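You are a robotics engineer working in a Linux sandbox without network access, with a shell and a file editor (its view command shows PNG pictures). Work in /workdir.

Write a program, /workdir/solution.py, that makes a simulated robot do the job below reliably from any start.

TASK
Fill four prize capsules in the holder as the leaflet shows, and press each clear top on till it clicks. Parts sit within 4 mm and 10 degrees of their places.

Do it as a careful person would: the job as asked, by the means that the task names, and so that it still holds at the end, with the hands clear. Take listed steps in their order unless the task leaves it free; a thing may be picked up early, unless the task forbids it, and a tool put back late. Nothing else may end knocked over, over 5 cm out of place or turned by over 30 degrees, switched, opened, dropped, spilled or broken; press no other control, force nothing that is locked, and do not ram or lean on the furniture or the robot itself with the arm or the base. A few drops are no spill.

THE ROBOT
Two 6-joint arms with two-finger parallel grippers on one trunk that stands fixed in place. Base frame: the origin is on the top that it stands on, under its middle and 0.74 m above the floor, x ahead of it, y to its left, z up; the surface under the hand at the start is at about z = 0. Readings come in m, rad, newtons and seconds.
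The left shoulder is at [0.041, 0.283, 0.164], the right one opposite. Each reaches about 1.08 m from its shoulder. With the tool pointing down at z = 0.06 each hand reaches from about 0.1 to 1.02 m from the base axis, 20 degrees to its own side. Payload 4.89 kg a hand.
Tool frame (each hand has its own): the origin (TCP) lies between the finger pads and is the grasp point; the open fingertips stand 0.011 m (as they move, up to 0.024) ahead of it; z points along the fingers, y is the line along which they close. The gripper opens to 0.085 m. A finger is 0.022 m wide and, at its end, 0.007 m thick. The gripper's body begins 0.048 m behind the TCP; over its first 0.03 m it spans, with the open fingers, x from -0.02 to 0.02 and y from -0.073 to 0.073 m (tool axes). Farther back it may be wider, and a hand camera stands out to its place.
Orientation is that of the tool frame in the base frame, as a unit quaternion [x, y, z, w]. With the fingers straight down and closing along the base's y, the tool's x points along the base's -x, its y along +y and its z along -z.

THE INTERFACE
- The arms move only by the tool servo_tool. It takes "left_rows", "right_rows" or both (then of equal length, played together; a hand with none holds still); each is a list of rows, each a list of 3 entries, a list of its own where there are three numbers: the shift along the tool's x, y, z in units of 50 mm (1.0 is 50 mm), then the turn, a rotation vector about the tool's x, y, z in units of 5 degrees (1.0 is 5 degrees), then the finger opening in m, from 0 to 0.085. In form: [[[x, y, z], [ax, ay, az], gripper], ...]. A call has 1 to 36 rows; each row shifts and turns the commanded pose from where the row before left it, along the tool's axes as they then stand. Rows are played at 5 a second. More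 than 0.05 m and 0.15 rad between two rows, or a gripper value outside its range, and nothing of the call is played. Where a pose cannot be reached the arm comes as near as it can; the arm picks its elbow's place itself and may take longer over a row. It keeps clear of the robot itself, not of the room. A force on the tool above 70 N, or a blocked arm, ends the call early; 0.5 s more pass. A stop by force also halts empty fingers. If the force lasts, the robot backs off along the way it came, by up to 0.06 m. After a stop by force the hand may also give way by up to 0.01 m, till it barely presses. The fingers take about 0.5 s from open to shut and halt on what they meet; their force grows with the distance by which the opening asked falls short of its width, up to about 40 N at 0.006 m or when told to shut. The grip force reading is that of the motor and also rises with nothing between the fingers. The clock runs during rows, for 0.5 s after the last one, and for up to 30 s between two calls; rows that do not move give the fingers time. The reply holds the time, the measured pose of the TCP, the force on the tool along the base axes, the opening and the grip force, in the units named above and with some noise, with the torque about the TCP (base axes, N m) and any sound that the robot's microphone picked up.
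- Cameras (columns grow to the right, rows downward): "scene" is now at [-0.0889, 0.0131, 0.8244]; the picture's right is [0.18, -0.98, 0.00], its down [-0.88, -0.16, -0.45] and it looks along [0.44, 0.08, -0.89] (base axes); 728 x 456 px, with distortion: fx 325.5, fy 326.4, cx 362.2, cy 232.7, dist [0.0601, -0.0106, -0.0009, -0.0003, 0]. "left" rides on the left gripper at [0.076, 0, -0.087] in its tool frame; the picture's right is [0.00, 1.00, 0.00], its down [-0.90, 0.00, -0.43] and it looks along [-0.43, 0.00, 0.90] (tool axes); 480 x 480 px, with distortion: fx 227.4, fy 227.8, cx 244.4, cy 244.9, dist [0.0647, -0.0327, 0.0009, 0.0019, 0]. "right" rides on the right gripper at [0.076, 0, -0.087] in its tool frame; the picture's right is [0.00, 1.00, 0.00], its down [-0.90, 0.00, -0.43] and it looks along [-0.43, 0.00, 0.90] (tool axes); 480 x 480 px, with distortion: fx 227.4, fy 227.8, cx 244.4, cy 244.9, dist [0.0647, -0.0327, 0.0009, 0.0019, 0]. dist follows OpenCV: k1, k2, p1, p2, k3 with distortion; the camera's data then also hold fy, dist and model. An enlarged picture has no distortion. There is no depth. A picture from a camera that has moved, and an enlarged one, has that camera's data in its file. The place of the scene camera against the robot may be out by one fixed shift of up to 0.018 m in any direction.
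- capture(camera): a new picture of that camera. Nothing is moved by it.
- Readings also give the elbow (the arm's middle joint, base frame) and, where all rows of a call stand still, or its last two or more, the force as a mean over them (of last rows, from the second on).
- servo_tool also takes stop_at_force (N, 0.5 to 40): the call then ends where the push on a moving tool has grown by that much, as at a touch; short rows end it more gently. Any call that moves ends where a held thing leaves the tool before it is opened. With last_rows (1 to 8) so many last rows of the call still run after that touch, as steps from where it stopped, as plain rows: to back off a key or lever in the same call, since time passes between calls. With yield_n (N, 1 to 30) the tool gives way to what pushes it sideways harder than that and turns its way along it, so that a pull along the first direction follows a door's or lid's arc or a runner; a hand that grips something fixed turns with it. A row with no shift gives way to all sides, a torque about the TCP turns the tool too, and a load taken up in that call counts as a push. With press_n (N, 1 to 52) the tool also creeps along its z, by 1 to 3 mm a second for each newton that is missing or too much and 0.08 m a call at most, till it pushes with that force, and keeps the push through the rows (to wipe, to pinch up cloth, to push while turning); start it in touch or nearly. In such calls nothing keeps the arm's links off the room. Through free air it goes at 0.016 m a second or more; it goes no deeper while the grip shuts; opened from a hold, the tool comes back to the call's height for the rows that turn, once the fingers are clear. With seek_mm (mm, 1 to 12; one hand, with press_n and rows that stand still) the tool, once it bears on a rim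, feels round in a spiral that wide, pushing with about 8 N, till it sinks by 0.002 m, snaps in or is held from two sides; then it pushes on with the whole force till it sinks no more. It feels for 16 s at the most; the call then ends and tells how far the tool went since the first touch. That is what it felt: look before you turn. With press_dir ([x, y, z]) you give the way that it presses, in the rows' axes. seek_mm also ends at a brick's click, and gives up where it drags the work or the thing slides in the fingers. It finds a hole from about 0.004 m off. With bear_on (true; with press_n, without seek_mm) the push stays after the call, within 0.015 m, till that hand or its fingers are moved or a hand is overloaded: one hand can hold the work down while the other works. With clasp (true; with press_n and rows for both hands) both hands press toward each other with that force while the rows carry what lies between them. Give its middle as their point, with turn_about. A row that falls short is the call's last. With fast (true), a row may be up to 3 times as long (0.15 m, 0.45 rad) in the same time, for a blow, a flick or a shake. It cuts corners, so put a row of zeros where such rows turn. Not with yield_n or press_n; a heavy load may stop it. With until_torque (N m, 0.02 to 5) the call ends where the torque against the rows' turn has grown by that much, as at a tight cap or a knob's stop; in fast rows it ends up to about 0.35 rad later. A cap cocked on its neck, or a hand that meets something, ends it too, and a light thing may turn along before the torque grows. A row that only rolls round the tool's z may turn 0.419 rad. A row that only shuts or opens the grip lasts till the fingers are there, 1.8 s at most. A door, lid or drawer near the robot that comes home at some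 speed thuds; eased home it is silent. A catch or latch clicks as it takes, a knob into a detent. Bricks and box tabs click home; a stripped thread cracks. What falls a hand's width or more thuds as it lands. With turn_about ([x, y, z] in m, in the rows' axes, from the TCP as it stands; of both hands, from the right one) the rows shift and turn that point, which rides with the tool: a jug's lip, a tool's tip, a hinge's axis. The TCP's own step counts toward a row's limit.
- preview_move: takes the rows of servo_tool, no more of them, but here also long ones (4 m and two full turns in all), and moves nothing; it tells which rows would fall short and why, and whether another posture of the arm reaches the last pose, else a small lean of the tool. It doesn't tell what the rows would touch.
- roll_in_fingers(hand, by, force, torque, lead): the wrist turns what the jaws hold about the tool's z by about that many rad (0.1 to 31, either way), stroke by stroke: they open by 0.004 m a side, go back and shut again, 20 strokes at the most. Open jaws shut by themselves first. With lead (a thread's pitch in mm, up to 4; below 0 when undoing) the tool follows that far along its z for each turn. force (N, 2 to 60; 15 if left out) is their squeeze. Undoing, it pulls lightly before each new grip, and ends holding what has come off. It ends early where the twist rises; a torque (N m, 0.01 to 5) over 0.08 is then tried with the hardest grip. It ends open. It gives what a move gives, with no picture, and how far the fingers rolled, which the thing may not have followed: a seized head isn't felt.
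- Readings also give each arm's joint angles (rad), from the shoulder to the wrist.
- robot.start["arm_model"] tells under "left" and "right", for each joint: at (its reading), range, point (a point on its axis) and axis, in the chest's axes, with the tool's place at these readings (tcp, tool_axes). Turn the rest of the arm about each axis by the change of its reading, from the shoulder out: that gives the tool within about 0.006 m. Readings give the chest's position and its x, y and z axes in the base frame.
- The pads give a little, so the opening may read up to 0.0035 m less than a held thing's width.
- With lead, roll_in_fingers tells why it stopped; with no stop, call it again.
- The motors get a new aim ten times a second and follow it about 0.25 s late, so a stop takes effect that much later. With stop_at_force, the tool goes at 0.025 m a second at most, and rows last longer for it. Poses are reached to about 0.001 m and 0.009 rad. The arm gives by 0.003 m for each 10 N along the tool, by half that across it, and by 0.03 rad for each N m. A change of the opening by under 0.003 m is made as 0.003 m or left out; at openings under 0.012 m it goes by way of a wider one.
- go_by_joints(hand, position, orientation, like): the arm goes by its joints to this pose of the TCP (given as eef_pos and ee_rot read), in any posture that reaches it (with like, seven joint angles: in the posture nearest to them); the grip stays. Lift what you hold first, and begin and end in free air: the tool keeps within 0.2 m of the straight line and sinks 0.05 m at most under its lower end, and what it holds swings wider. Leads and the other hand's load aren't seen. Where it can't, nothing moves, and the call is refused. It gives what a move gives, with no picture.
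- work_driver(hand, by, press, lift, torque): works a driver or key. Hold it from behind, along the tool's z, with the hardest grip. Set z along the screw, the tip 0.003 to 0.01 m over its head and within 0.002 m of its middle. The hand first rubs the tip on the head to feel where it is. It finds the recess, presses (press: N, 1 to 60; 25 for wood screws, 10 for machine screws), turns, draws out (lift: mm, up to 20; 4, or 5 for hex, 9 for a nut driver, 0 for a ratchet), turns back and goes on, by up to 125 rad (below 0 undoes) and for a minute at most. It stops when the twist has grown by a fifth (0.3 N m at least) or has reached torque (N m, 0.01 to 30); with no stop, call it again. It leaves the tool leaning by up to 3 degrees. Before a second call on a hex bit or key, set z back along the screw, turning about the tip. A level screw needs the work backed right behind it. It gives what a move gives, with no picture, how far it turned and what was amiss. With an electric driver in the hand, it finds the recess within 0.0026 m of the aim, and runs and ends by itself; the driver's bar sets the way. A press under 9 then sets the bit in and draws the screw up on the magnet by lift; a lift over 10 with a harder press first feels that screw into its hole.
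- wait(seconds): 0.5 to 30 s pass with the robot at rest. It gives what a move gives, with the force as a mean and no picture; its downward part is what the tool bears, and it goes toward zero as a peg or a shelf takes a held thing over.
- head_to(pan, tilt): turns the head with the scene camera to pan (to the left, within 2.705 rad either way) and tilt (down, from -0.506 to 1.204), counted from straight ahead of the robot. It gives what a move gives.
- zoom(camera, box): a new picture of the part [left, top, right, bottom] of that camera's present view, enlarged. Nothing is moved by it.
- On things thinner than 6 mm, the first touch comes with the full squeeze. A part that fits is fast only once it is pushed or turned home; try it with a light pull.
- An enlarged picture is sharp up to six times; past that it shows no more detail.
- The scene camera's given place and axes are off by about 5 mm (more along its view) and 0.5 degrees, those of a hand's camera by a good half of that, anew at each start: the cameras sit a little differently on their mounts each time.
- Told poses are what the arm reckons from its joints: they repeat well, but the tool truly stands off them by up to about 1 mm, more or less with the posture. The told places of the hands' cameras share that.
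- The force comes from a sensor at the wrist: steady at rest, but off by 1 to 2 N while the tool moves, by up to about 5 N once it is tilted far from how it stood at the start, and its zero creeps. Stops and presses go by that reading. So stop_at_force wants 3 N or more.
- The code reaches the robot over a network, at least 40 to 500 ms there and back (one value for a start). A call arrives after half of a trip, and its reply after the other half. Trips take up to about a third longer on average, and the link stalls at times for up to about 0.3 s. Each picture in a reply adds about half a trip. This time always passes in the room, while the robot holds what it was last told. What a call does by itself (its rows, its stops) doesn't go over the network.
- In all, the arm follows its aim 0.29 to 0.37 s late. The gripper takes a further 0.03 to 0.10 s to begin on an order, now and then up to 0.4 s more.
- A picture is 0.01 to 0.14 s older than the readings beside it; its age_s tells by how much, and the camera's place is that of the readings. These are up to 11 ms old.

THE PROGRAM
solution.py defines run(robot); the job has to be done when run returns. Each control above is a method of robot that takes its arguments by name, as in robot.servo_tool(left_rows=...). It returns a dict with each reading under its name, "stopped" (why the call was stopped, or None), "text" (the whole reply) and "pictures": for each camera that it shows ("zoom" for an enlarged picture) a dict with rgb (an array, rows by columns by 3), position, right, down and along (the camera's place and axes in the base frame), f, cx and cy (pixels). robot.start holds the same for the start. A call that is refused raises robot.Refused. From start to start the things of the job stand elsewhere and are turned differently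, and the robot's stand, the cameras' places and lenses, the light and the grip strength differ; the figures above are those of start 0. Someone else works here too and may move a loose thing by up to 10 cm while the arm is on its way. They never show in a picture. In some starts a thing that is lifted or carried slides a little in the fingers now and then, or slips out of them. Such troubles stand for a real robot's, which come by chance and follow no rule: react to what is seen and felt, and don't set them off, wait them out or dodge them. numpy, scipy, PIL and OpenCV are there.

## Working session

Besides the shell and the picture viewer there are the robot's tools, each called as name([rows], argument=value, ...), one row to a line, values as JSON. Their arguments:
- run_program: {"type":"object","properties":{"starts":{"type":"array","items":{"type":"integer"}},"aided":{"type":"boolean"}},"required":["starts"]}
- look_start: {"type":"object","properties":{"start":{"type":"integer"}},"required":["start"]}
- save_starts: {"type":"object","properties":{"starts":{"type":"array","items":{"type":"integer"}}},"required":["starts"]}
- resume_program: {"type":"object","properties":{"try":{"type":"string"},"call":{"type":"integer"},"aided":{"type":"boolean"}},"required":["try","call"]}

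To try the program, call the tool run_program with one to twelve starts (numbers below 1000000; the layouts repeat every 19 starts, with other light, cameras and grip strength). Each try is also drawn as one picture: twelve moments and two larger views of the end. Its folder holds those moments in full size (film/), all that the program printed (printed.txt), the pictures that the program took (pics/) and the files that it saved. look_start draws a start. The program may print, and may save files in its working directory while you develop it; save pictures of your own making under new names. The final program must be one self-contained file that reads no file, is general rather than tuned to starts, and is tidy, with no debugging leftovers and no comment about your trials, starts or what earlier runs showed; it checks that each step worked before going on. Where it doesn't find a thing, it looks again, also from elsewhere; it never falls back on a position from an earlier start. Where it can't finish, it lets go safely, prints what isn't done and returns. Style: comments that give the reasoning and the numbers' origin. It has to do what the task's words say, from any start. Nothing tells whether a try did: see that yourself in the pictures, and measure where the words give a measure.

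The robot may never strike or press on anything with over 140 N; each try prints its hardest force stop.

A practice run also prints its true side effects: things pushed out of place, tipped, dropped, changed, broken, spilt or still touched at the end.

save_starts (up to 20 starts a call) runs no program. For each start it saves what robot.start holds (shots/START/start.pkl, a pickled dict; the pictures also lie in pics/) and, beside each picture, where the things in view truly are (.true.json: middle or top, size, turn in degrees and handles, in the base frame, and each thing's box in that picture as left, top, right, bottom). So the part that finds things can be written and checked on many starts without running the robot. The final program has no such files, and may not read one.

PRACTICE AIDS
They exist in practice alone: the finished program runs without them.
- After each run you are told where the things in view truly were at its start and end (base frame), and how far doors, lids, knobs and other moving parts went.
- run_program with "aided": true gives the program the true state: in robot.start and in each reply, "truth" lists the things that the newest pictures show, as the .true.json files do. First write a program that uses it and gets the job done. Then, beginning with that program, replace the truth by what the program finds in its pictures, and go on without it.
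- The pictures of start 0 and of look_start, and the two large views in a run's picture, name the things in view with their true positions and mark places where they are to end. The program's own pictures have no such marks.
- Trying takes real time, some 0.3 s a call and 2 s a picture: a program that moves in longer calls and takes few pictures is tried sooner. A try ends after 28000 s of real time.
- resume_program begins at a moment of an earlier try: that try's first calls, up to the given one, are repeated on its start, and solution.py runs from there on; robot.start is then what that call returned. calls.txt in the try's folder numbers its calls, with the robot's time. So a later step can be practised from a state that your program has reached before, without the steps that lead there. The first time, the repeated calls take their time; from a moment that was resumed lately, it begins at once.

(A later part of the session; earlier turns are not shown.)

```bash
cd /workdir; cat dev/a_head.py dev/b1_view.py
```

```text
"""Fill four prize capsules in their holder, as the leaflet shows, and click the tops on.

The leaflet's steps: each cup on the ring of its own colour; heart into blue, die into
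pink; star into green, flower into yellow; a clear top on each.

The hand cameras do all the seeing.  A survey from above finds holder, leaflet and parts,
and the holder's rings then serve to calibrate each camera.  Every part is measured from
close by before it is gripped, again in the fingers, and once more where it has been put.

Lengths are in metres and angles in radians, in the base frame unless said otherwise.
"""
import collections
import contextlib
import itertools

import cv2
import numpy as np
from scipy.optimize import minimize
from scipy.spatial.transform import Rotation

UP = np.array([0.0, 0.0, 1.0])
NONE = np.zeros((0, 3))

# ------------------------------------------------------------------ what is to be built
# Sizes were measured on the parts with the hand cameras and the fingers.

# The holder's frame: x points from the pink and blue rings to the yellow and green ones.
RINGS = {'green': (0.042, -0.042), 'yellow': (0.042, 0.042),
         'blue': (-0.042, -0.042), 'pink': (-0.042, 0.042)}
PRIZES = {'heart': 'blue', 'die': 'pink', 'star': 'green', 'flower': 'yellow'}
PLATE_HALF, PLATE_TOP = 0.083, 0.008
RING_INSIDE, RING_OUTSIDE, RING_TOP = 0.0162, 0.02875, 0.015
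CUP_RADIUS, CUP_HEIGHT, CUP_FLOOR, LIP_INSIDE = 0.025, 0.028, 0.004, 0.01925
TOP_RADIUS, TOP_HEIGHT = 0.0256, 0.027
TOP_SEAT = 0.031                 # height of a top's rim as it lies loose on its cup
LEAFLET_HALF, LEAFLET_BACK, LEAFLET_HEIGHT = 0.21, 0.193, 0.265


class Trouble(Exception):
    """A step did not work; the caller may try it anew."""


class Stuck(Exception):
    """Nothing is left to try."""


def wrapped(angle, period=2 * np.pi):
    """The angle brought to within half a period of zero."""
    return (angle + period / 2) % period - period / 2


def about_z(angle):
    return Rotation.from_rotvec(angle * UP).as_matrix()


def heading(angle):
    """Level unit vectors at these angles."""
    return np.stack([np.cos(angle), np.sin(angle), np.zeros_like(angle)], -1)


def length(vectors):
    return np.sqrt((vectors * vectors).sum(-1))


def to_box(points, middle, half):
    beyond = abs(points - middle) - half
    return length(np.maximum(beyond, 0)) + np.minimum(beyond.max(-1), 0)


# ------------------------------------------------------------------ pictures

# Hue in degrees, as (middle, half width), once the camera's colour cast is taken out.
HUES = {'yellow': (48, 14), 'green': (125, 35), 'blue': (210, 22), 'pink': (333, 13),
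        'heart': (357, 13), 'star': (25, 13), 'flower': (277, 25)}
WAYS = heading(np.arange(60) * np.pi / 30)[:, :2]


def ramp(values, low, high):
    return np.clip((values - low) / (high - low), 0, 1)


def blurred(image, sigma):
    return cv2.GaussianBlur(image, (0, 0), sigma)


def sampled(image, pixels):
    pixels = pixels.astype(np.float32)
    return cv2.remap(image, pixels[..., 0], pixels[..., 1], cv2.INTER_LINEAR,
                     borderMode=cv2.BORDER_REPLICATE)


def saturation(image):
    """The 0.08 keeps the grain of nearly black places from counting as colour."""
    return np.ptp(image, axis=2) / (image.max(2) + 0.08)


def likeness(image, colour):
    """From 0 to 1: how well each pixel shows one of the parts' colours."""
    middle, half = HUES[colour]
    off = abs(wrapped(cv2.cvtColor(image, cv2.COLOR_RGB2HSV)[..., 0] - middle, 360))
    return ramp(off, half + 3, half - 3) * ramp(saturation(image), 0.15, 0.35)


class View:
    """A hand camera's picture, with the camera's place corrected for its mount."""

    def __init__(self, picture, hand):
        self.picture, self.rgb = picture, picture['rgb']
        self.hand, self.pose = hand, hand.pose
        self.told_axes = Rotation.from_matrix(
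            np.column_stack([picture[key] for key in ('right', 'down', 'along')])).as_matrix()
        self.use_mount(hand.mount)

    def use_mount(self, mount):
        self.place = self.picture['position'] + self.told_axes @ mount[:3]
        self.axes = self.told_axes @ cv2.Rodrigues(mount[3:])[0]
        return self

    def image(self):
        """RGB in which the grey table has no colour and a brightness of about 0.7."""
        return (self.rgb * (0.7 / self.hand.grey)).astype(np.float32)

    def pixels(self, points):
        lens = self.picture
        local = (points - self.place) @ self.axes
        flat = local[..., :2] / np.maximum(local[..., 2:], 1e-3)
        if 'dist' in lens:
            k1, k2, p1, p2, _ = lens['dist']
            x, y = flat[..., 0], flat[..., 1]
            r2 = np.minimum(x * x + y * y, 2.5)     # the lens model folds back beyond the corners
            flat = flat * (1 + k1 * r2 + k2 * r2 * r2)[..., None] + np.stack(
                [2 * p1 * x * y + p2 * (r2 + 2 * x * x), 2 * p2 * x * y + p1 * (r2 + 2 * y * y)], -1)
        return flat * [lens['f'], lens.get('fy', lens['f'])] + [lens['cx'], lens['cy']]

    def on_level(self, pixel, height):
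        """Where the ray through a pixel of an enlargement meets that height."""
        lens = self.picture
        ray = self.axes @ np.r_[(pixel - [lens['cx'], lens['cy']]) / lens['f'], 1.0]
        return self.place + ray * (height - self.place[2]) / ray[2]

    def scale(self, point):
        """Pixels to the metre at that point."""
        return self.picture['f'] / ((point - self.place) @ self.axes[:, 2])

    def inside(self, pixels, margin=2):
        return ((pixels > margin) & (pixels < np.array(self.rgb.shape[1::-1]) - 1 - margin)).all(-1)


def turned_body(*profile):
    """Points of a round body from its profile of (radius, height)."""
    spokes = heading(np.arange(120) * np.pi / 60)
    return np.vstack([radius * spokes + height * UP for radius, height in profile])


def edges_near(image, sign, pixels, reach):
    """Offsets along WAYS to the strongest edge within reach, and whether there is one.

    With sign 1 the image must grow outward, with -1 fall; with 0 any change counts.
    """
    steps = np.linspace(-reach, reach, 2 * int(max(reach, 3)) + 1)
    strip = sampled(image, pixels[:, None] + steps[:, None] * WAYS[:, None])
    slope = np.gradient(strip.reshape(len(WAYS), len(steps), -1), steps, axis=1)
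    strength = sign * slope[..., 0] if sign else length(slope)
    best = strength.argmax(1)
    inner = best.clip(1, len(steps) - 2)
    before, peak, after = (strength[np.arange(len(WAYS)), inner + k] for k in (-1, 0, 1))
    between = (before - after) / np.minimum(2 * (before - 2 * peak + after), -1e-9)
    within = ((pixels > 2) & (pixels < np.array(image.shape[1::-1]) - 3)).all(1)
    found = within & (best == inner) & (peak > 0.2 * np.percentile(peak, 75))
    return steps[inner] + between.clip(-1, 1) * (steps[1] - steps[0]), found


def fit_outlines(outlines, guess, spread, reaches):
    """Fits values so that convex outlines fall on edges of the pictures.

    An outline is (image, sign, points, project), and project(values, points) gives pixels.
    In each round the outermost points are matched with edges within reach.  The spread says
    how far the guess is trusted.  Returns the values and the share of the outlines that fits.
    """
    values, spread = np.array(guess, float), np.array(spread, float)
    for reach in reaches:
        marks = []
        for image, sign, points, project in outlines:
            pixels = project(values, points)
            rim = (pixels @ WAYS.T).argmax(0)
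            offset, found = edges_near(image, sign, pixels[rim], reach)
            marks.append((project, points[rim][found], WAYS[found],
                          ((pixels[rim] * WAYS).sum(1) + offset)[found]))

        def misses(trial):
            return np.concatenate([(project(trial, points) * ways).sum(1) - edge
                                   for project, points, ways, edge in marks])
        for _ in range(4):
            miss = misses(values)
            slopes = np.column_stack([misses(values + 0.01 * step) - miss for step in np.diag(spread)]) / 0.01
            weighted = slopes.T / (1 + (miss / max(1.0, reach / 5)) ** 2)
            # Neighbouring edges err alike, so some thirty of them count as one against the guess.
            values = values - spread * np.linalg.solve(weighted @ slopes + 30 * np.eye(len(values)),
                                                       weighted @ miss + 30 * (values - guess) / spread)
    return values, (abs(misses(values)) < 1.5).sum() / (len(WAYS) * len(outlines))


# ------------------------------------------------------------------ the holder

def on_holder(holder, points):
    return points @ about_z(holder[2]).T + [holder[0], holder[1], 0.0]


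def ring_middle(holder, colour):
    return on_holder(holder, np.r_[RINGS[colour], PLATE_TOP])


def off_plate(holder, points):
    """The level distance from the holder's plate; below 0 over it."""
    return to_box((points[..., :2] - holder[:2]) @ about_z(holder[2])[:2, :2], 0.0, PLATE_HALF)


def fit_holder(views, holder):
    """Finds the camera's mount and the holder's place together from several sides.

    A mount error turns with the wrist and the holder does not, which tells the two apart.
    """
    hole = turned_body((RING_INSIDE, PLATE_TOP))
    wall = turned_body((RING_OUTSIDE, PLATE_TOP), (RING_OUTSIDE, RING_TOP))
    outlines = []
    for view in views:
        def project(values, points, view=view):
            return view.use_mount(values[3:]).pixels(on_holder(values, points))
        image = blurred(saturation(view.image()), 0.8)
        for place in RINGS.values():
            outlines += [(image, 1, hole + np.r_[place, 0], project),
                         (image, -1, wall + np.r_[place, 0], project)]
    # The spreads are the mounts' stated errors: about 3 mm and 0.3 degrees.
    values, share = fit_outlines(outlines, np.r_[holder, np.zeros(6)],
                                 [0.02, 0.02, 0.1] + [0.003] * 3 + [0.005] * 3, (24, 12, 5, 3))
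    return values[:3], values[3:], share
```

```bash
cd /workdir; cat dev/b2_parts.py
```

```text
# ------------------------------------------------------------------ the parts
# A part's frame lies in its middle, z up.  In its place a prize's x is that of the holder:
# the heart's cleft, the looped point of star and flower and a three of the die face that way.

Sight = collections.namedtuple('Sight', 'place axes quality')


def slab(outline):
    """A prize as four layers of its outline: 15 mm thick, with bevelled faces."""
    return np.array([scale * outline + height * UP for scale, height in
                     ((0.87, -0.0075), (1.0, -0.0055), (1.0, 0.0055), (0.87, 0.0075))])


def five_fold(*corners):
    """An outline from the corners (degrees, radius) of one of its five points."""
    return np.array([radius * heading(np.radians(72 * k + angle)) for k in range(5) for angle, radius in corners])


def heart_outline():
    """The usual heart curve, 23 mm wide."""
    t = np.arange(24) * np.pi / 12
    ahead = 13 * np.cos(t) - 5 * np.cos(2 * t) - 2 * np.cos(3 * t) - np.cos(4 * t) + 2.5
    return 0.00073 * np.column_stack([ahead, 16 * np.sin(t) ** 3, 0 * t])


def die_pips():
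    """Each pip as (normal of its face, outline): five on top, twos and threes round about."""
    pips = [((0, 0, 1), (a, b, 0)) for a, b in ((0, 0), (1, 1), (1, -1), (-1, 1), (-1, -1))]
    pips += [((s, 0, 0), (0, -a, a)) for s in (1, -1) for a in (-1, 0, 1)]
    pips += [((0, s, 0), (a, 0, a)) for s in (1, -1) for a in (-1, 1)]
    circle = 0.0011 * heading(np.arange(8) * np.pi / 4)
    return [(np.array(normal), 0.009 * np.array(normal) + 0.0045 * np.array(spot)
             + np.roll(circle, np.flatnonzero(normal)[0] + 1, axis=1)) for normal, spot in pips]


def on_edge(outline):
    """The ways in which a slab can stand on the long sides of its outline's hull."""
    hull = outline[cv2.convexHull(outline[:, :2].astype(np.float32), returnPoints=False)[:, 0]]
    sides = np.roll(hull, -1, axis=0) - hull
    longest = sides[np.argsort(-length(sides))[:3]]
    return [np.array([side / length(side), -UP, np.cross(UP, side / length(side))]) for side in longest]


class Model:
    """A kind of part.

    It looks alike after a turn by period, can lie tumbled in those ways, and has that width
    between the fingers at the height of its waist.  Round parts have outlines to fit edges to.
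    """

    def __init__(self, points, period, tumbled, width, waist, outlines=()):
        self.points, self.period, self.tumbled = points, period, tumbled
        self.width, self.waist, self.outlines = width, waist, outlines
        self.radius = length(points[..., :2]).max()

    def depth(self, axes):
        """How far it reaches below its middle when turned so."""
        return -(self.points @ axes[2]).min()


def build_models():
    over = np.diag([1.0, -1.0, -1.0])
    bowl = turned_body((0.014, 0), (0.0195, 0.005), (0.0235, 0.011), (CUP_RADIUS, 0.016),
                       (CUP_RADIUS, 0.02), (0.021, CUP_HEIGHT)) - CUP_HEIGHT / 2 * UP
    lip = turned_body((LIP_INSIDE, CUP_HEIGHT / 2))
    dome = turned_body((TOP_RADIUS, 0), *[(TOP_RADIUS * np.cos(a), 0.007 + 0.02 * np.sin(a))
                                          for a in np.linspace(0, np.pi / 2, 14)]) - TOP_HEIGHT / 2 * UP
    cube = 0.009 * np.array(list(itertools.product((-1, 1), repeat=3)))
    models = dict.fromkeys(RINGS, Model(bowl, 0, [over], 2 * CUP_RADIUS, 0.006, (bowl, lip)))
    models['top'] = Model(dome, 0, [over], 2 * TOP_RADIUS, -0.0095, (dome,))
    models['die'] = Model(cube, np.pi / 2, [turn for turn in Rotation.create_group('O').as_matrix()
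                                            if turn[2, 2] < 0.5], 0.018, 0.0)
    models['heart'] = Model(slab(heart_outline()), 2 * np.pi, on_edge(heart_outline()), 0.021, 0.0)
    for name, outline in (('star', five_fold((0, 0.012), (36, 0.0057))),
                          ('flower', five_fold((-12.5, 0.0102), (0, 0.0115), (12.5, 0.0102), (36, 0.0067)))):
        models[name] = Model(slab(outline), 2 * np.pi / 5, on_edge(outline)[:1], 0.021, 0.0)
    return models


MODELS, PIPS = build_models(), die_pips()


def on_its_side(axes):
    return abs(axes[2, 2]) < 0.5


def yaw_of(axes):
    """The direction of a part's x, or of its z if it lies on its side."""
    x, y, _ = axes[:, 2 if on_its_side(axes) else 0]
    return np.arctan2(y, x)


def tint(image, first, second):
    return np.log((image[..., first] + 0.03) / (image[..., second] + 0.03))


def evidence(image, kind, scale):
    """From 0 to 1: how much each pixel speaks for that kind of part; scale is pixels to the metre."""
    if kind == 'top':
        # The table seen through a top is about 2.5 % richer in green against red.
        # It fills under a third of the picture, so the middle of the rest is the table's own tint.
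        soft = blurred(image, max(1.0, 0.0004 * scale))
        green, grey = tint(soft, 1, 0), ramp(saturation(soft), 0.16, 0.1) * ramp(soft.mean(2), 0.1, 0.2)
        return grey * ramp(green - np.percentile(green[grey >= grey.mean()], 40), 0.003, 0.022)
    if kind == 'die':
        # Pips are far darker than the white within 2 mm, whichever way one goes; shadows are not.
        light, reach = image.min(2), int(0.002 * scale)
        offsets = np.stack(np.mgrid[-reach:reach + 1, -reach:reach + 1], -1)
        lines = [((abs(offsets @ way) < 0.7) & (length(offsets) <= reach)).astype(np.uint8) for way in WAYS[:30:3]]
        white = np.min([cv2.morphologyEx(light, cv2.MORPH_CLOSE, line) for line in lines], 0)
        return ramp(light / (white + 0.01), 0.75, 0.45) * ramp(white, 0.06, 0.12)
    return likeness(image, kind)


def painted(view, kind, place, axes, shrink, walls):
    """How surely the part (of the die: its pips) would show in each pixel of the shrunk picture.

    That is 1 for what faces up, and the value of walls for the rest.
    """
    mask = np.zeros([int(side * shrink) for side in view.rgb.shape[:2]], np.float32)

    def corners(points):
        return (((view.pixels(place + points @ axes.T) + 0.5) * shrink - 0.5) * 16).round().astype(np.int32)
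    if kind == 'die':
        toward = (view.place - place) @ axes
        for normal, outline in PIPS:
            if normal @ toward > 0.009 + 0.12 * length(toward):
                cv2.fillPoly(mask, [corners(outline)], 1.0 if normal @ axes[2] > 0.6 else walls, shift=4)
    elif kind in PRIZES:
        layers = MODELS[kind].points
        following = np.roll(layers, -1, axis=1)
        facets = np.stack([layers[:-1], following[:-1], following[1:], layers[1:]], 2).reshape(-1, 4, 3)
        normals = np.cross(facets[:, 2] - facets[:, 0], facets[:, 3] - facets[:, 1])
        rises = np.r_[-axes[2, 2], axes[2, 2], normals @ axes[2] / length(normals)]
        polygons = [*corners(layers[[0, -1]]), *corners(facets)]
        for index in np.argsort(rises):
            cv2.fillPoly(mask, [polygons[index]], np.interp(rises[index], (0.3, 0.8), (walls, 1.0)), shift=4)
    else:
        cv2.fillConvexPoly(mask, cv2.convexHull(corners(MODELS[kind].points[::3])), 1.0, shift=4)
    return mask


class Matcher:
    """Lays a part's silhouette over the evidence for it in an enlargement.

    Evidence within the silhouette votes for a pose, and evidence that is lacking there against it.
    In or over a cup a prize's walls take on the cup's colour, so their lack counts for little.
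    """

    SHRINK = 0.5

    def __init__(self, view, kind, near, by_cup):
        self.view, self.kind, self.near, self.walls = view, kind, near, 0.15 if by_cup else 1.0
        self.image = cv2.resize(view.image(), None, fx=self.SHRINK, fy=self.SHRINK, interpolation=cv2.INTER_AREA)
        self.scale = view.scale(near) * self.SHRINK
        self.shown = evidence(self.image, kind, self.scale).astype(np.float32)

    def disc(self, radius):
        return cv2.getStructuringElement(cv2.MORPH_ELLIPSE, (2 * int(radius * self.scale) + 1,) * 2)

    def grain(self):
        """The direction of the streaks and creases on a prize.  If it stands on edge, they run from face to face."""
        within = cv2.erode(cv2.dilate(self.shown, self.disc(0.002)), self.disc(0.0035))
        down, right = np.gradient(blurred(np.sqrt(self.image.mean(2)), 1.5))
        angle = np.angle(-(within * (right + 1j * down) ** 2).sum()) / 2
        way = self.view.on_level(self.view.pixels(self.near) + heading(angle)[:2], self.near[2]) - self.near
        return np.arctan2(way[1], way[0])

    def mask(self, place, axes):
        return painted(self.view, self.kind, place, axes, self.SHRINK, self.walls)

    def votes(self, place, axes):
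        mask = self.mask(place, axes)
        return float(((mask + (mask > 0)) * self.shown).sum() - mask.sum())

    def rated(self, place, axes):
        """A sight whose quality is the overlap over the union, within 4 mm of the silhouette."""
        mask = self.mask(place, axes)
        around = cv2.dilate(mask, self.disc(0.007 if self.kind == 'die' else 0.004)) > 0
        union = self.shown[around].sum() + (mask * (1 - self.shown)).sum()
        return Sight(place, axes, self.shown[mask > 0].sum() / (union + 1))

    def slid(self, axes, floor):
        """The best place on that floor for the part turned so, as (votes, place, axes)."""
        place = np.r_[self.near[:2], floor + MODELS[self.kind].depth(axes)]
        mask = self.mask(place, axes)
        left, top, width, height = cv2.boundingRect((mask > 0).astype(np.uint8))
        if not width:
            return -np.inf, place, axes
        mask = mask[top:top + height, left:left + width]
        _, votes, _, corner = cv2.minMaxLoc(cv2.matchTemplate(self.shown, mask + (mask > 0), cv2.TM_CCORR))
        pixel = self.view.pixels(place) + (np.array(corner) - [left, top]) / self.SHRINK
        return votes - mask.sum(), self.view.on_level(pixel, place[2]), axes

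    def refined(self, place, axes, shifts, spins, doubt=0.0):
        """Betters the pose along those shifts and turns, as (votes, place, axes).

        Each of them must win that many votes to be made in full.
        """
        def moved(steps):
            return (place + steps[:len(shifts)] @ shifts,
                    cv2.Rodrigues(steps[len(shifts):] @ spins)[0] @ axes)
        count = len(shifts) + len(spins)
        best = minimize(lambda steps: doubt * abs(steps).sum() - self.votes(*moved(steps)), np.zeros(count),
                        method='Nelder-Mead', options=dict(
                            initial_simplex=np.vstack([np.zeros(count), np.eye(count)]) - 0.25,
                            xatol=0.05, fatol=2.0, maxfev=60 * count))
        return (-best.fun, *moved(best.x))

    def lying(self, rests, floor):
        """The best pose on that floor among those ways of lying, at any yaw."""
        found = []
        for rest in rests:
            edgewise = self.kind != 'die' and on_its_side(rest)
            yaws = np.arange(0, 2 * np.pi if edgewise else MODELS[self.kind].period + 1e-6, 0.13)
            if edgewise and self.walls < 1:     # without its walls, the silhouette is nearly square
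                yaws = self.grain() - yaw_of(rest) + np.array([0, np.pi])
            found.append(max((self.slid(about_z(yaw) @ rest, floor) for yaw in yaws), key=lambda entry: entry[0]))
        found.sort(key=lambda entry: -entry[0])
        found = [self.refined(place, axes, 0.001 * np.eye(3)[:2], 0.08 * UP[None]) for _, place, axes in found[:4]]
        return self.rated(*max(found, key=lambda entry: entry[0])[1:])


def fit_round(view, kind, place, axes, shifts, spins):
    """Betters a cup's or top's pose by its edges; shifts and spins say how far it may be off."""
    def moved(values):
        return place + values[:len(shifts)] @ shifts, cv2.Rodrigues(values[len(shifts):] @ spins)[0] @ axes

    def project(values, points):
        new_place, new_axes = moved(values)
        return view.pixels(new_place + points @ new_axes.T)
    image = np.sqrt(blurred(view.image(), 1.2))     # the root evens out light and shade
    # A top's very edge shines, so the light drops just outside.  A cup is dark inside its lip, if that is up.
    edges = [(image.mean(2), -1)] if kind == 'top' else [(image, 0)] + [(image.mean(2), 1)] * int(axes[2, 2] > 0)
    outlines = [(*edge, points, project) for edge, points in zip(edges, MODELS[kind].outlines)]
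    count = len(shifts) + len(spins)
    # A wide search can catch at the wrong one of several rims, and a narrow one can miss them all.
    values, share = max((fit_outlines(outlines, np.zeros(count), np.ones(count), (60, 30, 15, 8, 4, 3)[first:])
                         for first in (3, 1, 0)), key=lambda fit: fit[1])
    return Sight(*moved(values), share)


def lying_round(matcher, rests, floor):
    """The best pose of a cup or top that is that way up: level on that floor, or propped up on the holder."""
    view, kind, sight = matcher.view, matcher.kind, matcher.lying(rests, floor)
    level = fit_round(view, kind, sight.place, sight.axes, 0.003 * np.eye(3)[:2], NONE)
    # An empty ring fills two thirds of its cup's silhouette; the powers keep it from passing for the cup.
    power = 3 if kind in RINGS and floor > 0 else 1
    if level.quality < 0.65 and sight.quality > 0.3 and off_plate(view.hand.holder, sight.place) < 0.025:
        shifts, tilts = (np.vstack([0 * UP, heading(np.arange(count) * 2 * np.pi / count)]) for count in (6, 4))
        askew = max((fit_round(view, kind, sight.place + 0.007 * shift + 0.004 * UP,
                               cv2.Rodrigues(0.3 * tilt)[0] @ sight.axes, 0.006 * np.eye(3), 0.2 * np.eye(3)[:2])
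                     for shift in shifts for tilt in tilts), key=lambda fit: fit.quality)
        if askew.quality > max(0.5, level.quality + 0.1):
            return askew._replace(quality=askew.quality * matcher.rated(*askew[:2]).quality ** min(power, 2))
    return level._replace(quality=(level.quality + sight.quality ** power) / 2)


def hollow(view, sight):
    """Whether a cup shows its mouth there: just inside, it has 0.3 to 0.7 of the lip's brightness."""
    circles = turned_body((0.018, CUP_HEIGHT / 2), (0.0202, CUP_HEIGHT / 2)).reshape(2, -1, 3)
    inside, lip = sampled(view.image().mean(2), view.pixels(sight.place + circles @ sight.axes.T))
    return np.median(inside / (lip + 0.001)) < 0.75


def loop_side(view, kind, sight):
    """The turn from the sight's x to the point that bears the gold loop, or None if it is hidden."""
    image = view.image()
    hue = cv2.cvtColor(image, cv2.COLOR_RGB2HSV)[..., 0]
    gold = (ramp(hue, 34, 39) * ramp(hue, 80, 70) * ramp(saturation(image), 0.15, 0.3)).astype(np.float32)
    turns = np.arange(5) * 2 * np.pi / 5
    # The loop stands out by about 1.4 mm at half height.
    spots = np.array(list(itertools.product(MODELS[kind].radius + np.array([0.0003, 0.0007, 0.0011]),
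                                            (-0.0005, 0, 0.0005), (-0.002, 0, 0.002))))
    points = np.array([sight.place + spots @ (sight.axes @ about_z(turn)).T for turn in turns])
    seen = sampled(gold, view.pixels(points)).mean(1)
    return turns[seen.argmax()] if seen.max() > 0.08 + 2 * np.sort(seen)[-2] else None


def eye_side_up(view, sight):
    """The flower's sight, turned over if need be so that its one white middle is on the z side."""
    toward = np.sign((view.place - sight.place) @ sight.axes[:, 2])
    points = sight.place + turned_body((0.0015, 0.008 * toward)) @ sight.axes.T
    white = np.median(saturation(sampled(view.image(), view.pixels(points)[None]))) < 0.3
    return sight if white == (toward > 0) else sight._replace(axes=sight.axes * [1, -1, -1])


def inside_lip(view, cup):
    """The colours just inside the lip of the cup at that place."""
    points = cup + turned_body((0.016, CUP_HEIGHT / 2), (0.018, CUP_HEIGHT / 2))
    return sampled(view.image(), view.pixels(points)[None])


def veiled(view, cup):
    """Whether a top lies on that cup: its sheen greys the deep colour inside the lip."""
    return np.median(saturation(inside_lip(view, cup))) < 0.5


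def unveiled(view, cup):
    """The view without that sheen, which is nearly all that the cup shows of its weakest colour."""
    sheen = 0.9 * np.percentile(inside_lip(view, cup).min(2), 20)
    rgb = (view.rgb - sheen * view.hand.grey / 0.7).clip(0) / (1 - sheen / 0.9)
    return View(dict(view.picture, rgb=rgb), view.hand)


def measure(view, kind, near, floor, looks=None):
    """The pose of a part that lies on that floor somewhere in an enlargement.

    It is guessed both upright and tumbled; looks collects a top's guesses from view to view.
    """
    matcher = Matcher(view, kind, near, floor > PLATE_TOP)
    ways = [about_z(k * np.pi / 2) for k in range(4 if kind == 'die' else 1)], MODELS[kind].tumbled
    sights = [matcher.lying(rests, floor) if kind in PRIZES else lying_round(matcher, rests, floor) for rests in ways]
    if kind in RINGS:
        return sights[0 if hollow(view, sights[0]) else 1]
    doubts = [0.0, 0.03]        # parts mostly lie upright, so a tumbled pose has to fit clearly better
    if kind == 'top' and looks is not None:
        # A clear bowl and a clear dome look much alike, but the wrong guess lies elsewhere from each side.
        looks.append([sight.place for sight in sights])
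        doubts += 0.4 * ramp(length(np.array(looks) - looks[-1]).max(0), 0.002, 0.008)
    sight = sights[int(sights[1].quality - doubts[1] > sights[0].quality - doubts[0])]
    return eye_side_up(view, sight) if kind == 'flower' else sight


def measure_held(view, kind, place, axes, tool):
    """The pose of a held part that was expected there.  The pads let it slide and swing between them."""
    slides = tool.T[[0, 2]]
    if kind in PRIZES:
        matcher = Matcher(view, kind, place, True)
        fit = matcher.refined(place, axes, 0.002 * tool.T, 0.12 * tool.T[1:], 0.04 * matcher.mask(place, axes).sum())
        return matcher.rated(*fit[1:])
    # Edges catch from about 3 mm off, so the fit also starts from round about; to count, that must do clearly better.
    near, *others = [fit_round(view, kind, start, axes, np.vstack([0.003 * slides, 0.001 * tool.T[1]]),
                               0.1 * tool.T[1:2]) for start in [place, *(place + 0.004 * WAYS[::10] @ slides)]]
    best = max(others, key=lambda sight: sight.quality)
    return best if best.quality > near.quality + 0.1 else near
```

```bash
cd /workdir; cat dev/c_move.py
```

```text
# ------------------------------------------------------------------ the arms and their room
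# A pose is [x, y, z, yaw, pitch]: the TCP, the turn of the hand about the vertical (not
# wrapped, so that it tells how far the wrist is wound) and its lean about the closing line.

ARM_BASE = np.array([0.06, 0.42, 0.164])    # the left shoulder's hub, from arm_model
CAMERA_PLACE = np.array([0.076, 0.0, -0.087])
CAMERA_AXES = np.array([[0.0, -0.902, -0.4315], [1.0, 0.0, 0.0], [0.0, -0.4315, 0.902]])


def tool_axes(poses):
    """The tool's x, y and z as columns, for one pose or many."""
    yaw, pitch = poses[..., 3], poses[..., 4, None]
    ahead = heading(yaw)
    return np.stack([np.sin(pitch) * UP - np.cos(pitch) * ahead, heading(yaw + np.pi / 2),
                     -np.cos(pitch) * UP - np.sin(pitch) * ahead], -1)


def pose_with(local, point, yaw, pitch=0.0):
    """The pose that puts a point of the tool frame on a point of the room."""
    pose = np.array([0.0, 0.0, 0.0, yaw, pitch])
    pose[:3] = point - tool_axes(pose) @ local
    return pose


def backed(pose, distance):
    """The pose drawn back along the fingers."""
    return np.concatenate([pose[..., :3] - distance * tool_axes(pose)[..., 2], pose[..., 3:]], -1)


def raised(pose, height):
    return pose + [0.0, 0.0, height, 0.0, 0.0]


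def fingertip(gap):
    """How far the fingertips stand ahead of the TCP: they swing on links of 57 mm."""
    return np.sqrt(0.057 ** 2 - (gap / 2 - 0.0052) ** 2) - 0.0321


def arm_links(side, poses):
    """The links as capsules (end, end, radius), and the room in rad to the joints' limits.

    Lengths and limits are those of arm_model, in the elbow-up posture that the arms keep.
    The right arm is worked out as the left one's mirror image.
    """
    poses = poses * [1, side, 1, side, 1]
    tcp, axes = poses[:, :3], tool_axes(poses)
    fingers = axes[:, :, 2]
    wrist = tcp - 0.242 * fingers - ARM_BASE
    radius = length(wrist[:, :2])
    swing = np.arctan2(wrist[:, 1], wrist[:, 0]) + np.arcsin(np.minimum(1, 0.134 / radius))
    out, across = heading(swing), heading(swing + np.pi / 2)
    hinge = np.cross(fingers, across)
    hinge /= length(hinge)[:, None]
    target = wrist - 0.1 * hinge
    reach, rise = (target * out).sum(1), target[:, 2]
    bend = np.arccos(np.clip((reach ** 2 + rise ** 2 - 0.425 ** 2 - 0.392 ** 2)
                             / (2 * 0.425 * 0.392), -1, 1))
    lift = np.arctan2(reach, rise) - np.arctan2(0.392 * np.sin(bend), 0.425 + 0.392 * np.cos(bend))
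    nod = lift + bend + np.pi / 2 - np.arctan2((hinge * out).sum(1), hinge[:, 2])
    roll = np.arctan2(-(axes[:, :, 1] * hinge).sum(1), -(axes[:, :, 0] * hinge).sum(1))
    roll = poses[:, 3] - swing + wrapped(roll - poses[:, 3] + swing)
    slack = np.min([2.862 - bend, bend - 0.3, lift + 1.65, 4.76 - nod, 3.054 - abs(roll),
                    2.0 - abs(swing), 10 * (radius - 0.145)], 0)
    hub = ARM_BASE + 0 * out
    elbow = hub + 0.425 * (np.sin(lift)[:, None] * out + np.cos(lift)[:, None] * UP)
    knee = hub + target
    links = {'base': (hub * [1, 1, 0], hub + 0.02 * UP, 0.06),
             'shoulder': (hub - 0.038 * across, hub - 0.158 * across, 0.06),
             'upper arm': (hub - 0.138 * across, elbow - 0.138 * across, 0.05),
             'elbow': (elbow - 0.027 * across, elbow - 0.147 * across, 0.055),
             'forearm': (elbow - 0.007 * across, knee + 0.127 * across, 0.038),
             'wrist 1': (knee + 0.147 * across, knee + 0.007 * across, 0.04),
             'wrist 2': (knee - 0.01 * hinge, knee + 0.11 * hinge, 0.04),
             'wrist 3': (hub + wrist - 0.02 * fingers, tcp - 0.11 * fingers, 0.04)}
    mirror = np.array([1, side, 1])
    return {name: (a * mirror, b * mirror, r) for name, (a, b, r) in links.items()}, slack


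def hand_balls(gap):
    """The hand as balls [x, y, z, radius] of the tool frame: (fingers, all the rest)."""
    tip = fingertip(gap)
    fingers, body = [], [[0.08, 0, -0.097, 0.024], [0.055, 0, -0.115, 0.012],
                         [-0.04, 0, -0.095, 0.02], [0, 0, -0.11, 0.04]]
    for s in (-1, 1):
        # A finger is 22 mm wide, 7 mm thick at its end and 13 mm from 6 mm up.
        fingers += [[x, s * (gap / 2 + y), tip - back, 0.004] for x in (-0.008, 0, 0.008)
                    for y, back in ((0.004, 0.004), (0.010, 0.010), (0.010, 0.020), (0.010, 0.030))]
        body += [[0, s * (gap / 2 + 0.019), tip - 0.048, 0.016], [0, s * (gap / 4 + 0.04), -0.05, 0.016],
                 [0, s * 0.056, -0.075, 0.016], [0, s * 0.022, -0.07, 0.026]]
    return np.array(fingers), np.array(body)


def load_balls(thing):
    """A held thing as a wreath of balls that are as thick as it is."""
    half = thing.model.depth(np.eye(3))
    middles = thing.place + (thing.model.radius + 0.002 - half) * heading(np.arange(8) * np.pi / 4) @ thing.axes.T
    return np.column_stack([middles, np.full(8, half)])


def to_capsule(points, a, b, radius):
    a, along = np.atleast_2d(a)[:, None], np.atleast_2d(b - a)[:, None]
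    share = np.clip(((points - a) * along).sum(-1) / (along * along).sum(-1), 0, 1)
    return length(points - a - share[..., None] * along) - radius


def to_post(points, place, radius, top):
    aside, above = length(points[..., :2] - place[:2]) - radius, points[..., 2] - top
    return np.where((aside > 0) & (above > 0), np.hypot(aside, above), np.maximum(aside, above))


def to_pole(points):
    """The leaning pole of the camera mast between the arms."""
    return to_capsule(points, 0.1 * UP, np.array([-0.14, 0, 0.75]), 0.02)


def to_mast(points):
    return np.min([to_pole(points), to_post(points, np.zeros(2), 0.05, 0.042),
                   to_box(points, [-0.0175, 0, 0.0965], [0.0925, 0.027, 0.0085])], 0)


def between(start, end, step, turn):
    """Poses on the straight way, the end included, at most that step and turn apart."""
    count = np.ceil(max(length(end[:3] - start[:3]) / step, abs(end[3:] - start[3:]).sum() / turn, 1))
    return np.linspace(start, end, int(count) + 1)[1:]


class Hand:
    """One arm with its gripper and camera."""

    def __init__(self, robot, name, table):
        self.robot, self.name, self.table = robot, name, table
        self.side = 1 if name == 'left' else -1
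        # Out to the side, so that even this arm's shoulder is turned out of the other's way.
        self.parking = np.array([0.3, self.side * 0.6, 0.33, 0.0, 0.0])
        self.mount = np.zeros(6)    # how the camera truly sits against its told place
        self.grey = None            # the table's colour in this camera
        self.holder = None          # [x, y, yaw] as this arm finds it; the arms differ by 1 mm
        self.load = None            # the thing that is held
        self.failed = []            # poses that did not work, and are not tried again
        self.pose = np.zeros(5)
        self.aim = np.eye(3)        # the commanded tool axes
        self.take(robot.start)
        self.opening = min(self.gap, 0.085)

    def take(self, reply):
        """Notes the readings, and counts further rows from where the tool really is."""
        def read(key):
            return reply[f'{self.name}_{key}']
        self.place = np.array(read('eef_pos'))
        self.axes = Rotation.from_quat(read('ee_rot')).as_matrix()
        self.gap, self.squeeze = read('finger_gap'), read('grip_force')
        self.table.clicks += any('snap' in line or 'click' in line
                                 for line in reply['text'].splitlines() if line.startswith('heard'))
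        self.pose = np.r_[self.place, self.pose[3:]]
        # Turns are reached to 0.009 rad; beyond that the arm has fallen short of its aim.
        if Rotation.from_matrix(self.aim.T @ self.axes).magnitude() > 0.015:
            joints = read('joint angles')
            wound = self.side * (joints[6] - joints[0])
            yaw = np.arctan2(-self.axes[0, 1], self.axes[1, 1])
            self.pose[3:] = wound + wrapped(yaw - wound), np.arctan2(self.axes[2, 0], -self.axes[2, 2])
            self.aim = self.axes

    def holds(self):
        """Whether the fingers are pressing on something that keeps them apart."""
        return self.gap > self.opening + 0.001 and self.squeeze > 5

    def at(self, pose):
        return length((self.pose - pose) / [0.005, 0.005, 0.005, 0.03, 0.03]) < 1

    def rows(self, poses, step, turn):
        """Rows that lead straight through the poses, each with the pose that it makes for."""
        rows, place, axes = [], self.place, self.aim
        for start, end in zip([self.pose, *poses], poses):
            for pose in between(start, end, step, turn):
                spin = Rotation.from_matrix(axes.T @ tool_axes(pose)).as_rotvec()
                parts = 1 + int(length(spin) / (turn + 0.015))
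                rows += [([((pose[:3] - place) @ axes * (part == 0) / 0.05).tolist(),
                           (np.degrees(spin) / parts / 5).tolist(), self.opening], pose) for part in range(parts)]
                place, axes = pose[:3], tool_axes(pose)
        return rows

    def play(self, *poses, gap=None, step=0.04, still=2, **options):
        """Goes straight through the poses and settles.  Returns why it stopped early, or None."""
        self.opening = float(self.opening if gap is None else np.clip(gap, 0.0, 0.085))
        rows = self.rows(poses, step, 0.13) + [([[0, 0, 0], [0, 0, 0], self.opening], None)] * still
        for first in range(0, len(rows), 36):
            batch = rows[first:first + 36]
            reply = self.robot.servo_tool(**{f'{self.name}_rows': [row for row, _ in batch]}, **options)
            for pose in [pose for _, pose in batch if pose is not None][-1:]:
                self.pose, self.aim = pose, tool_axes(pose)
            self.take(reply)
            if reply['stopped']:
                break
        return reply['stopped']

    def set_gap(self, gap):
        self.play(gap=gap, still=4)

    def room(self, poses, gap, ignore=None):
        """For each pose, the room that is left beyond the safety margins; below 0 it is blocked."""
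        poses = np.atleast_2d(poses)
        links, slack = arm_links(self.side, poses)
        fingers, body = hand_balls(gap)
        balls = np.vstack([body, fingers] + ([] if self.load is None else [load_balls(self.load)]))
        hand = poses[:, None, :3] + np.einsum('nij,kj->nki', tool_axes(poses), balls[:, :3])
        hand_radius = balls[:, 3]
        arm = np.concatenate([np.linspace(*links[name][:2], 5, axis=1)
                              for name in ('wrist 1', 'wrist 2', 'wrist 3', 'forearm')], 1)
        both = np.concatenate([hand, arm], 1)
        radius = np.r_[hand_radius, np.full(arm.shape[1], 0.04)]
        spans = [self.table.to_fixtures(both) - radius - 0.006,
                 self.table.to_things(hand, ignore) - hand_radius - 0.0015,
                 hand[:, :len(body), 2] - body[:, 3] - 0.008,
                 arm[..., 2] - 0.04 - 0.065,        # over all that can stand on the holder
                 to_mast(both) - radius - 0.012]
        # The controller keeps about 0.04 from the robot's own links, and the fingers 0.03 from the arm's foot.
        spans += [to_pole(both) - radius - 0.04, to_capsule(hand, *links['forearm']) - hand_radius - 0.04]
        spans += [to_pole(np.linspace(*links[name][:2], 6, axis=1)) - links[name][2] - 0.04
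                  for name in ('upper arm', 'elbow')]
        margin = np.repeat([0.04, 0.03, 0.04], [len(body), len(balls) - len(body), arm.shape[1]])
        spans += [(to_capsule(both, *links[name]) - radius - margin)[:, :-5]
                  for name in ('base', 'shoulder', 'upper arm')]
        other = self.table.hands[self.side > 0]
        spans += [to_capsule(both, *link) - radius - 0.045
                  for link in arm_links(other.side, other.parking[None])[0].values()]
        return np.min([span.min(1) for span in spans] + [0.1 * (slack - 0.08)], 0)

    def choice(self, poses, gap, ignore=None):
        """A cost for each pose: small if it is roomy and untried, and endless if it is blocked."""
        room = self.room(poses, gap, ignore)
        cost = np.where(room < 0, np.inf, 2 * ramp(room, 0.006, 0.0))
        for pose in self.failed:
            cost += 10 * (length((poses - pose) / [0.03, 0.03, 0.07, 0.3, 0.2]) < 1)
        return cost

    def clear(self, way, gap):
        """Whether the straight legs of a way are free; leaving a tight spot is allowed."""
        for start, end in zip([self.pose, *way], way):
            room = self.room(np.vstack([start, between(start, end, 0.008, 0.1)]), gap)
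            if room.min() < min(0.0, room[0] - 0.001) or (end is not way[-1] and room[-1] < -0.002):
                return False
        return True

    def ways_to(self, goal):
        """Ways to the goal, the best first: straight, over a lift, or by way of open spots."""
        start = self.pose
        if self.load is not None:
            for route in self.table.routes(start[:2], goal[:2]):
                shares = np.cumsum(length(np.diff(route, axis=0)) + 1e-6)
                way = [np.r_[spot, start[2:] + (goal[2:] - start[2:]) * share / shares[-1]]
                       for spot, share in zip(route[1:], shares)]
                yield way
                yield [raised(pose, 0.022) for pose in [start] + way] + [goal]
        yield [goal]
        for height in (0.085, 0.12, 0.17):
            yield [raised(pose, max(0.0, height - pose[2])) for pose in (start, goal)] + [goal]
        for height, x, y in itertools.product((0.13, 0.25), (0.28, 0.36, 0.2), (0.12, 0.25, 0.0, 0.38)):
            spot = np.array([x, self.side * y, height])
            yield [np.r_[spot, (start[3:] + goal[3:]) / 2], goal]
            for back in (0.0, 0.04):
                yield [backed(start, back), np.r_[spot, start[3:]], np.r_[spot, start[3], 0.0],
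                       np.r_[spot, goal[3], 0.0], np.r_[spot, goal[3:]], backed(goal, back), goal]

    def travel(self, goal, gap=None):
        """Goes to a pose in free air by a way that the controller accepts; gently with a load."""
        if gap is not None and gap < self.gap - 0.035:
            self.set_gap(gap)       # the goal may have no room for the fingers as wide as they are
        widest = max(self.gap, gap or 0.0)
        free = (way for way in self.ways_to(goal) if self.clear(way, widest))
        for way in itertools.islice(free, 8):
            rows = [row for row, _ in self.rows(way, 0.3, 0.6)]
            if 'fall short' not in self.robot.preview_move(**{f'{self.name}_rows': rows})['text']:
                stopped = self.play(*way, gap=gap, step=0.04 if self.load is None else 0.025)
                if not stopped and not self.at(goal):
                    stopped = self.play(goal, still=4)      # after a long way the arm may lag
                if self.load is not None and not self.holds():
                    raise Trouble('the part slipped out of the fingers')
                if not stopped and self.at(goal):
                    return
                break
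        self.failed.append(goal)
        raise Trouble(f'the {self.name} hand cannot get to {np.round(goal, 2)}')

    def land(self, goal):
        """Goes straight to the goal, feeling for obstacles.  Returns how far short it ended.

        The arm ignores steps under about 1 mm, so the last 6 mm are one fresh step,
        counted from the measured pose; that lands within about 0.5 mm.
        """
        back = self.place - goal[:3]
        short = np.r_[goal[:3] + 0.006 * back / length(back), goal[3:]]
        for _ in range(3):
            if self.play(short, step=0.004, stop_at_force=5) or self.play(goal, step=0.002, stop_at_force=5):
                break
            if length(self.place[:2] - goal[:2]) < 0.0008:
                break
        return length(self.place - goal[:3])

    def withdraw(self, distance):
        self.play(backed(self.pose, distance), step=0.015)

    def park(self):
        if length(self.place - self.parking[:3]) > 0.02:
            self.travel(self.parking)

    def look(self, point=None, radius=None):
        """A picture: the whole view, or an enlargement of that radius round a point."""
        if point is None:
            return View(self.robot.capture(camera=self.name)['pictures'][self.name], self)
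        lens = dict(self.robot.start['pictures'][self.name], position=self.place + self.axes @ CAMERA_PLACE)
        lens.update(zip(('right', 'down', 'along'), (self.axes @ CAMERA_AXES).T))
        whole = View(lens, self)
        pixels = whole.pixels(point + radius * np.vstack([whole.axes.T[:2], -whole.axes.T[:2]]))
        # A box of a sixth of the picture gives all the sharpness there is.
        size = np.array(whole.rgb.shape[1::-1])
        half = np.clip(np.ptp(pixels, axis=0).max() / 2, size.min() / 12, size.min() / 2)
        middle = np.clip(pixels.mean(0), half, size - half)
        box = np.r_[middle - half, middle + half].round().astype(int).tolist()
        return View(self.robot.zoom(camera=self.name, box=box)['pictures']['zoom'], self)
```

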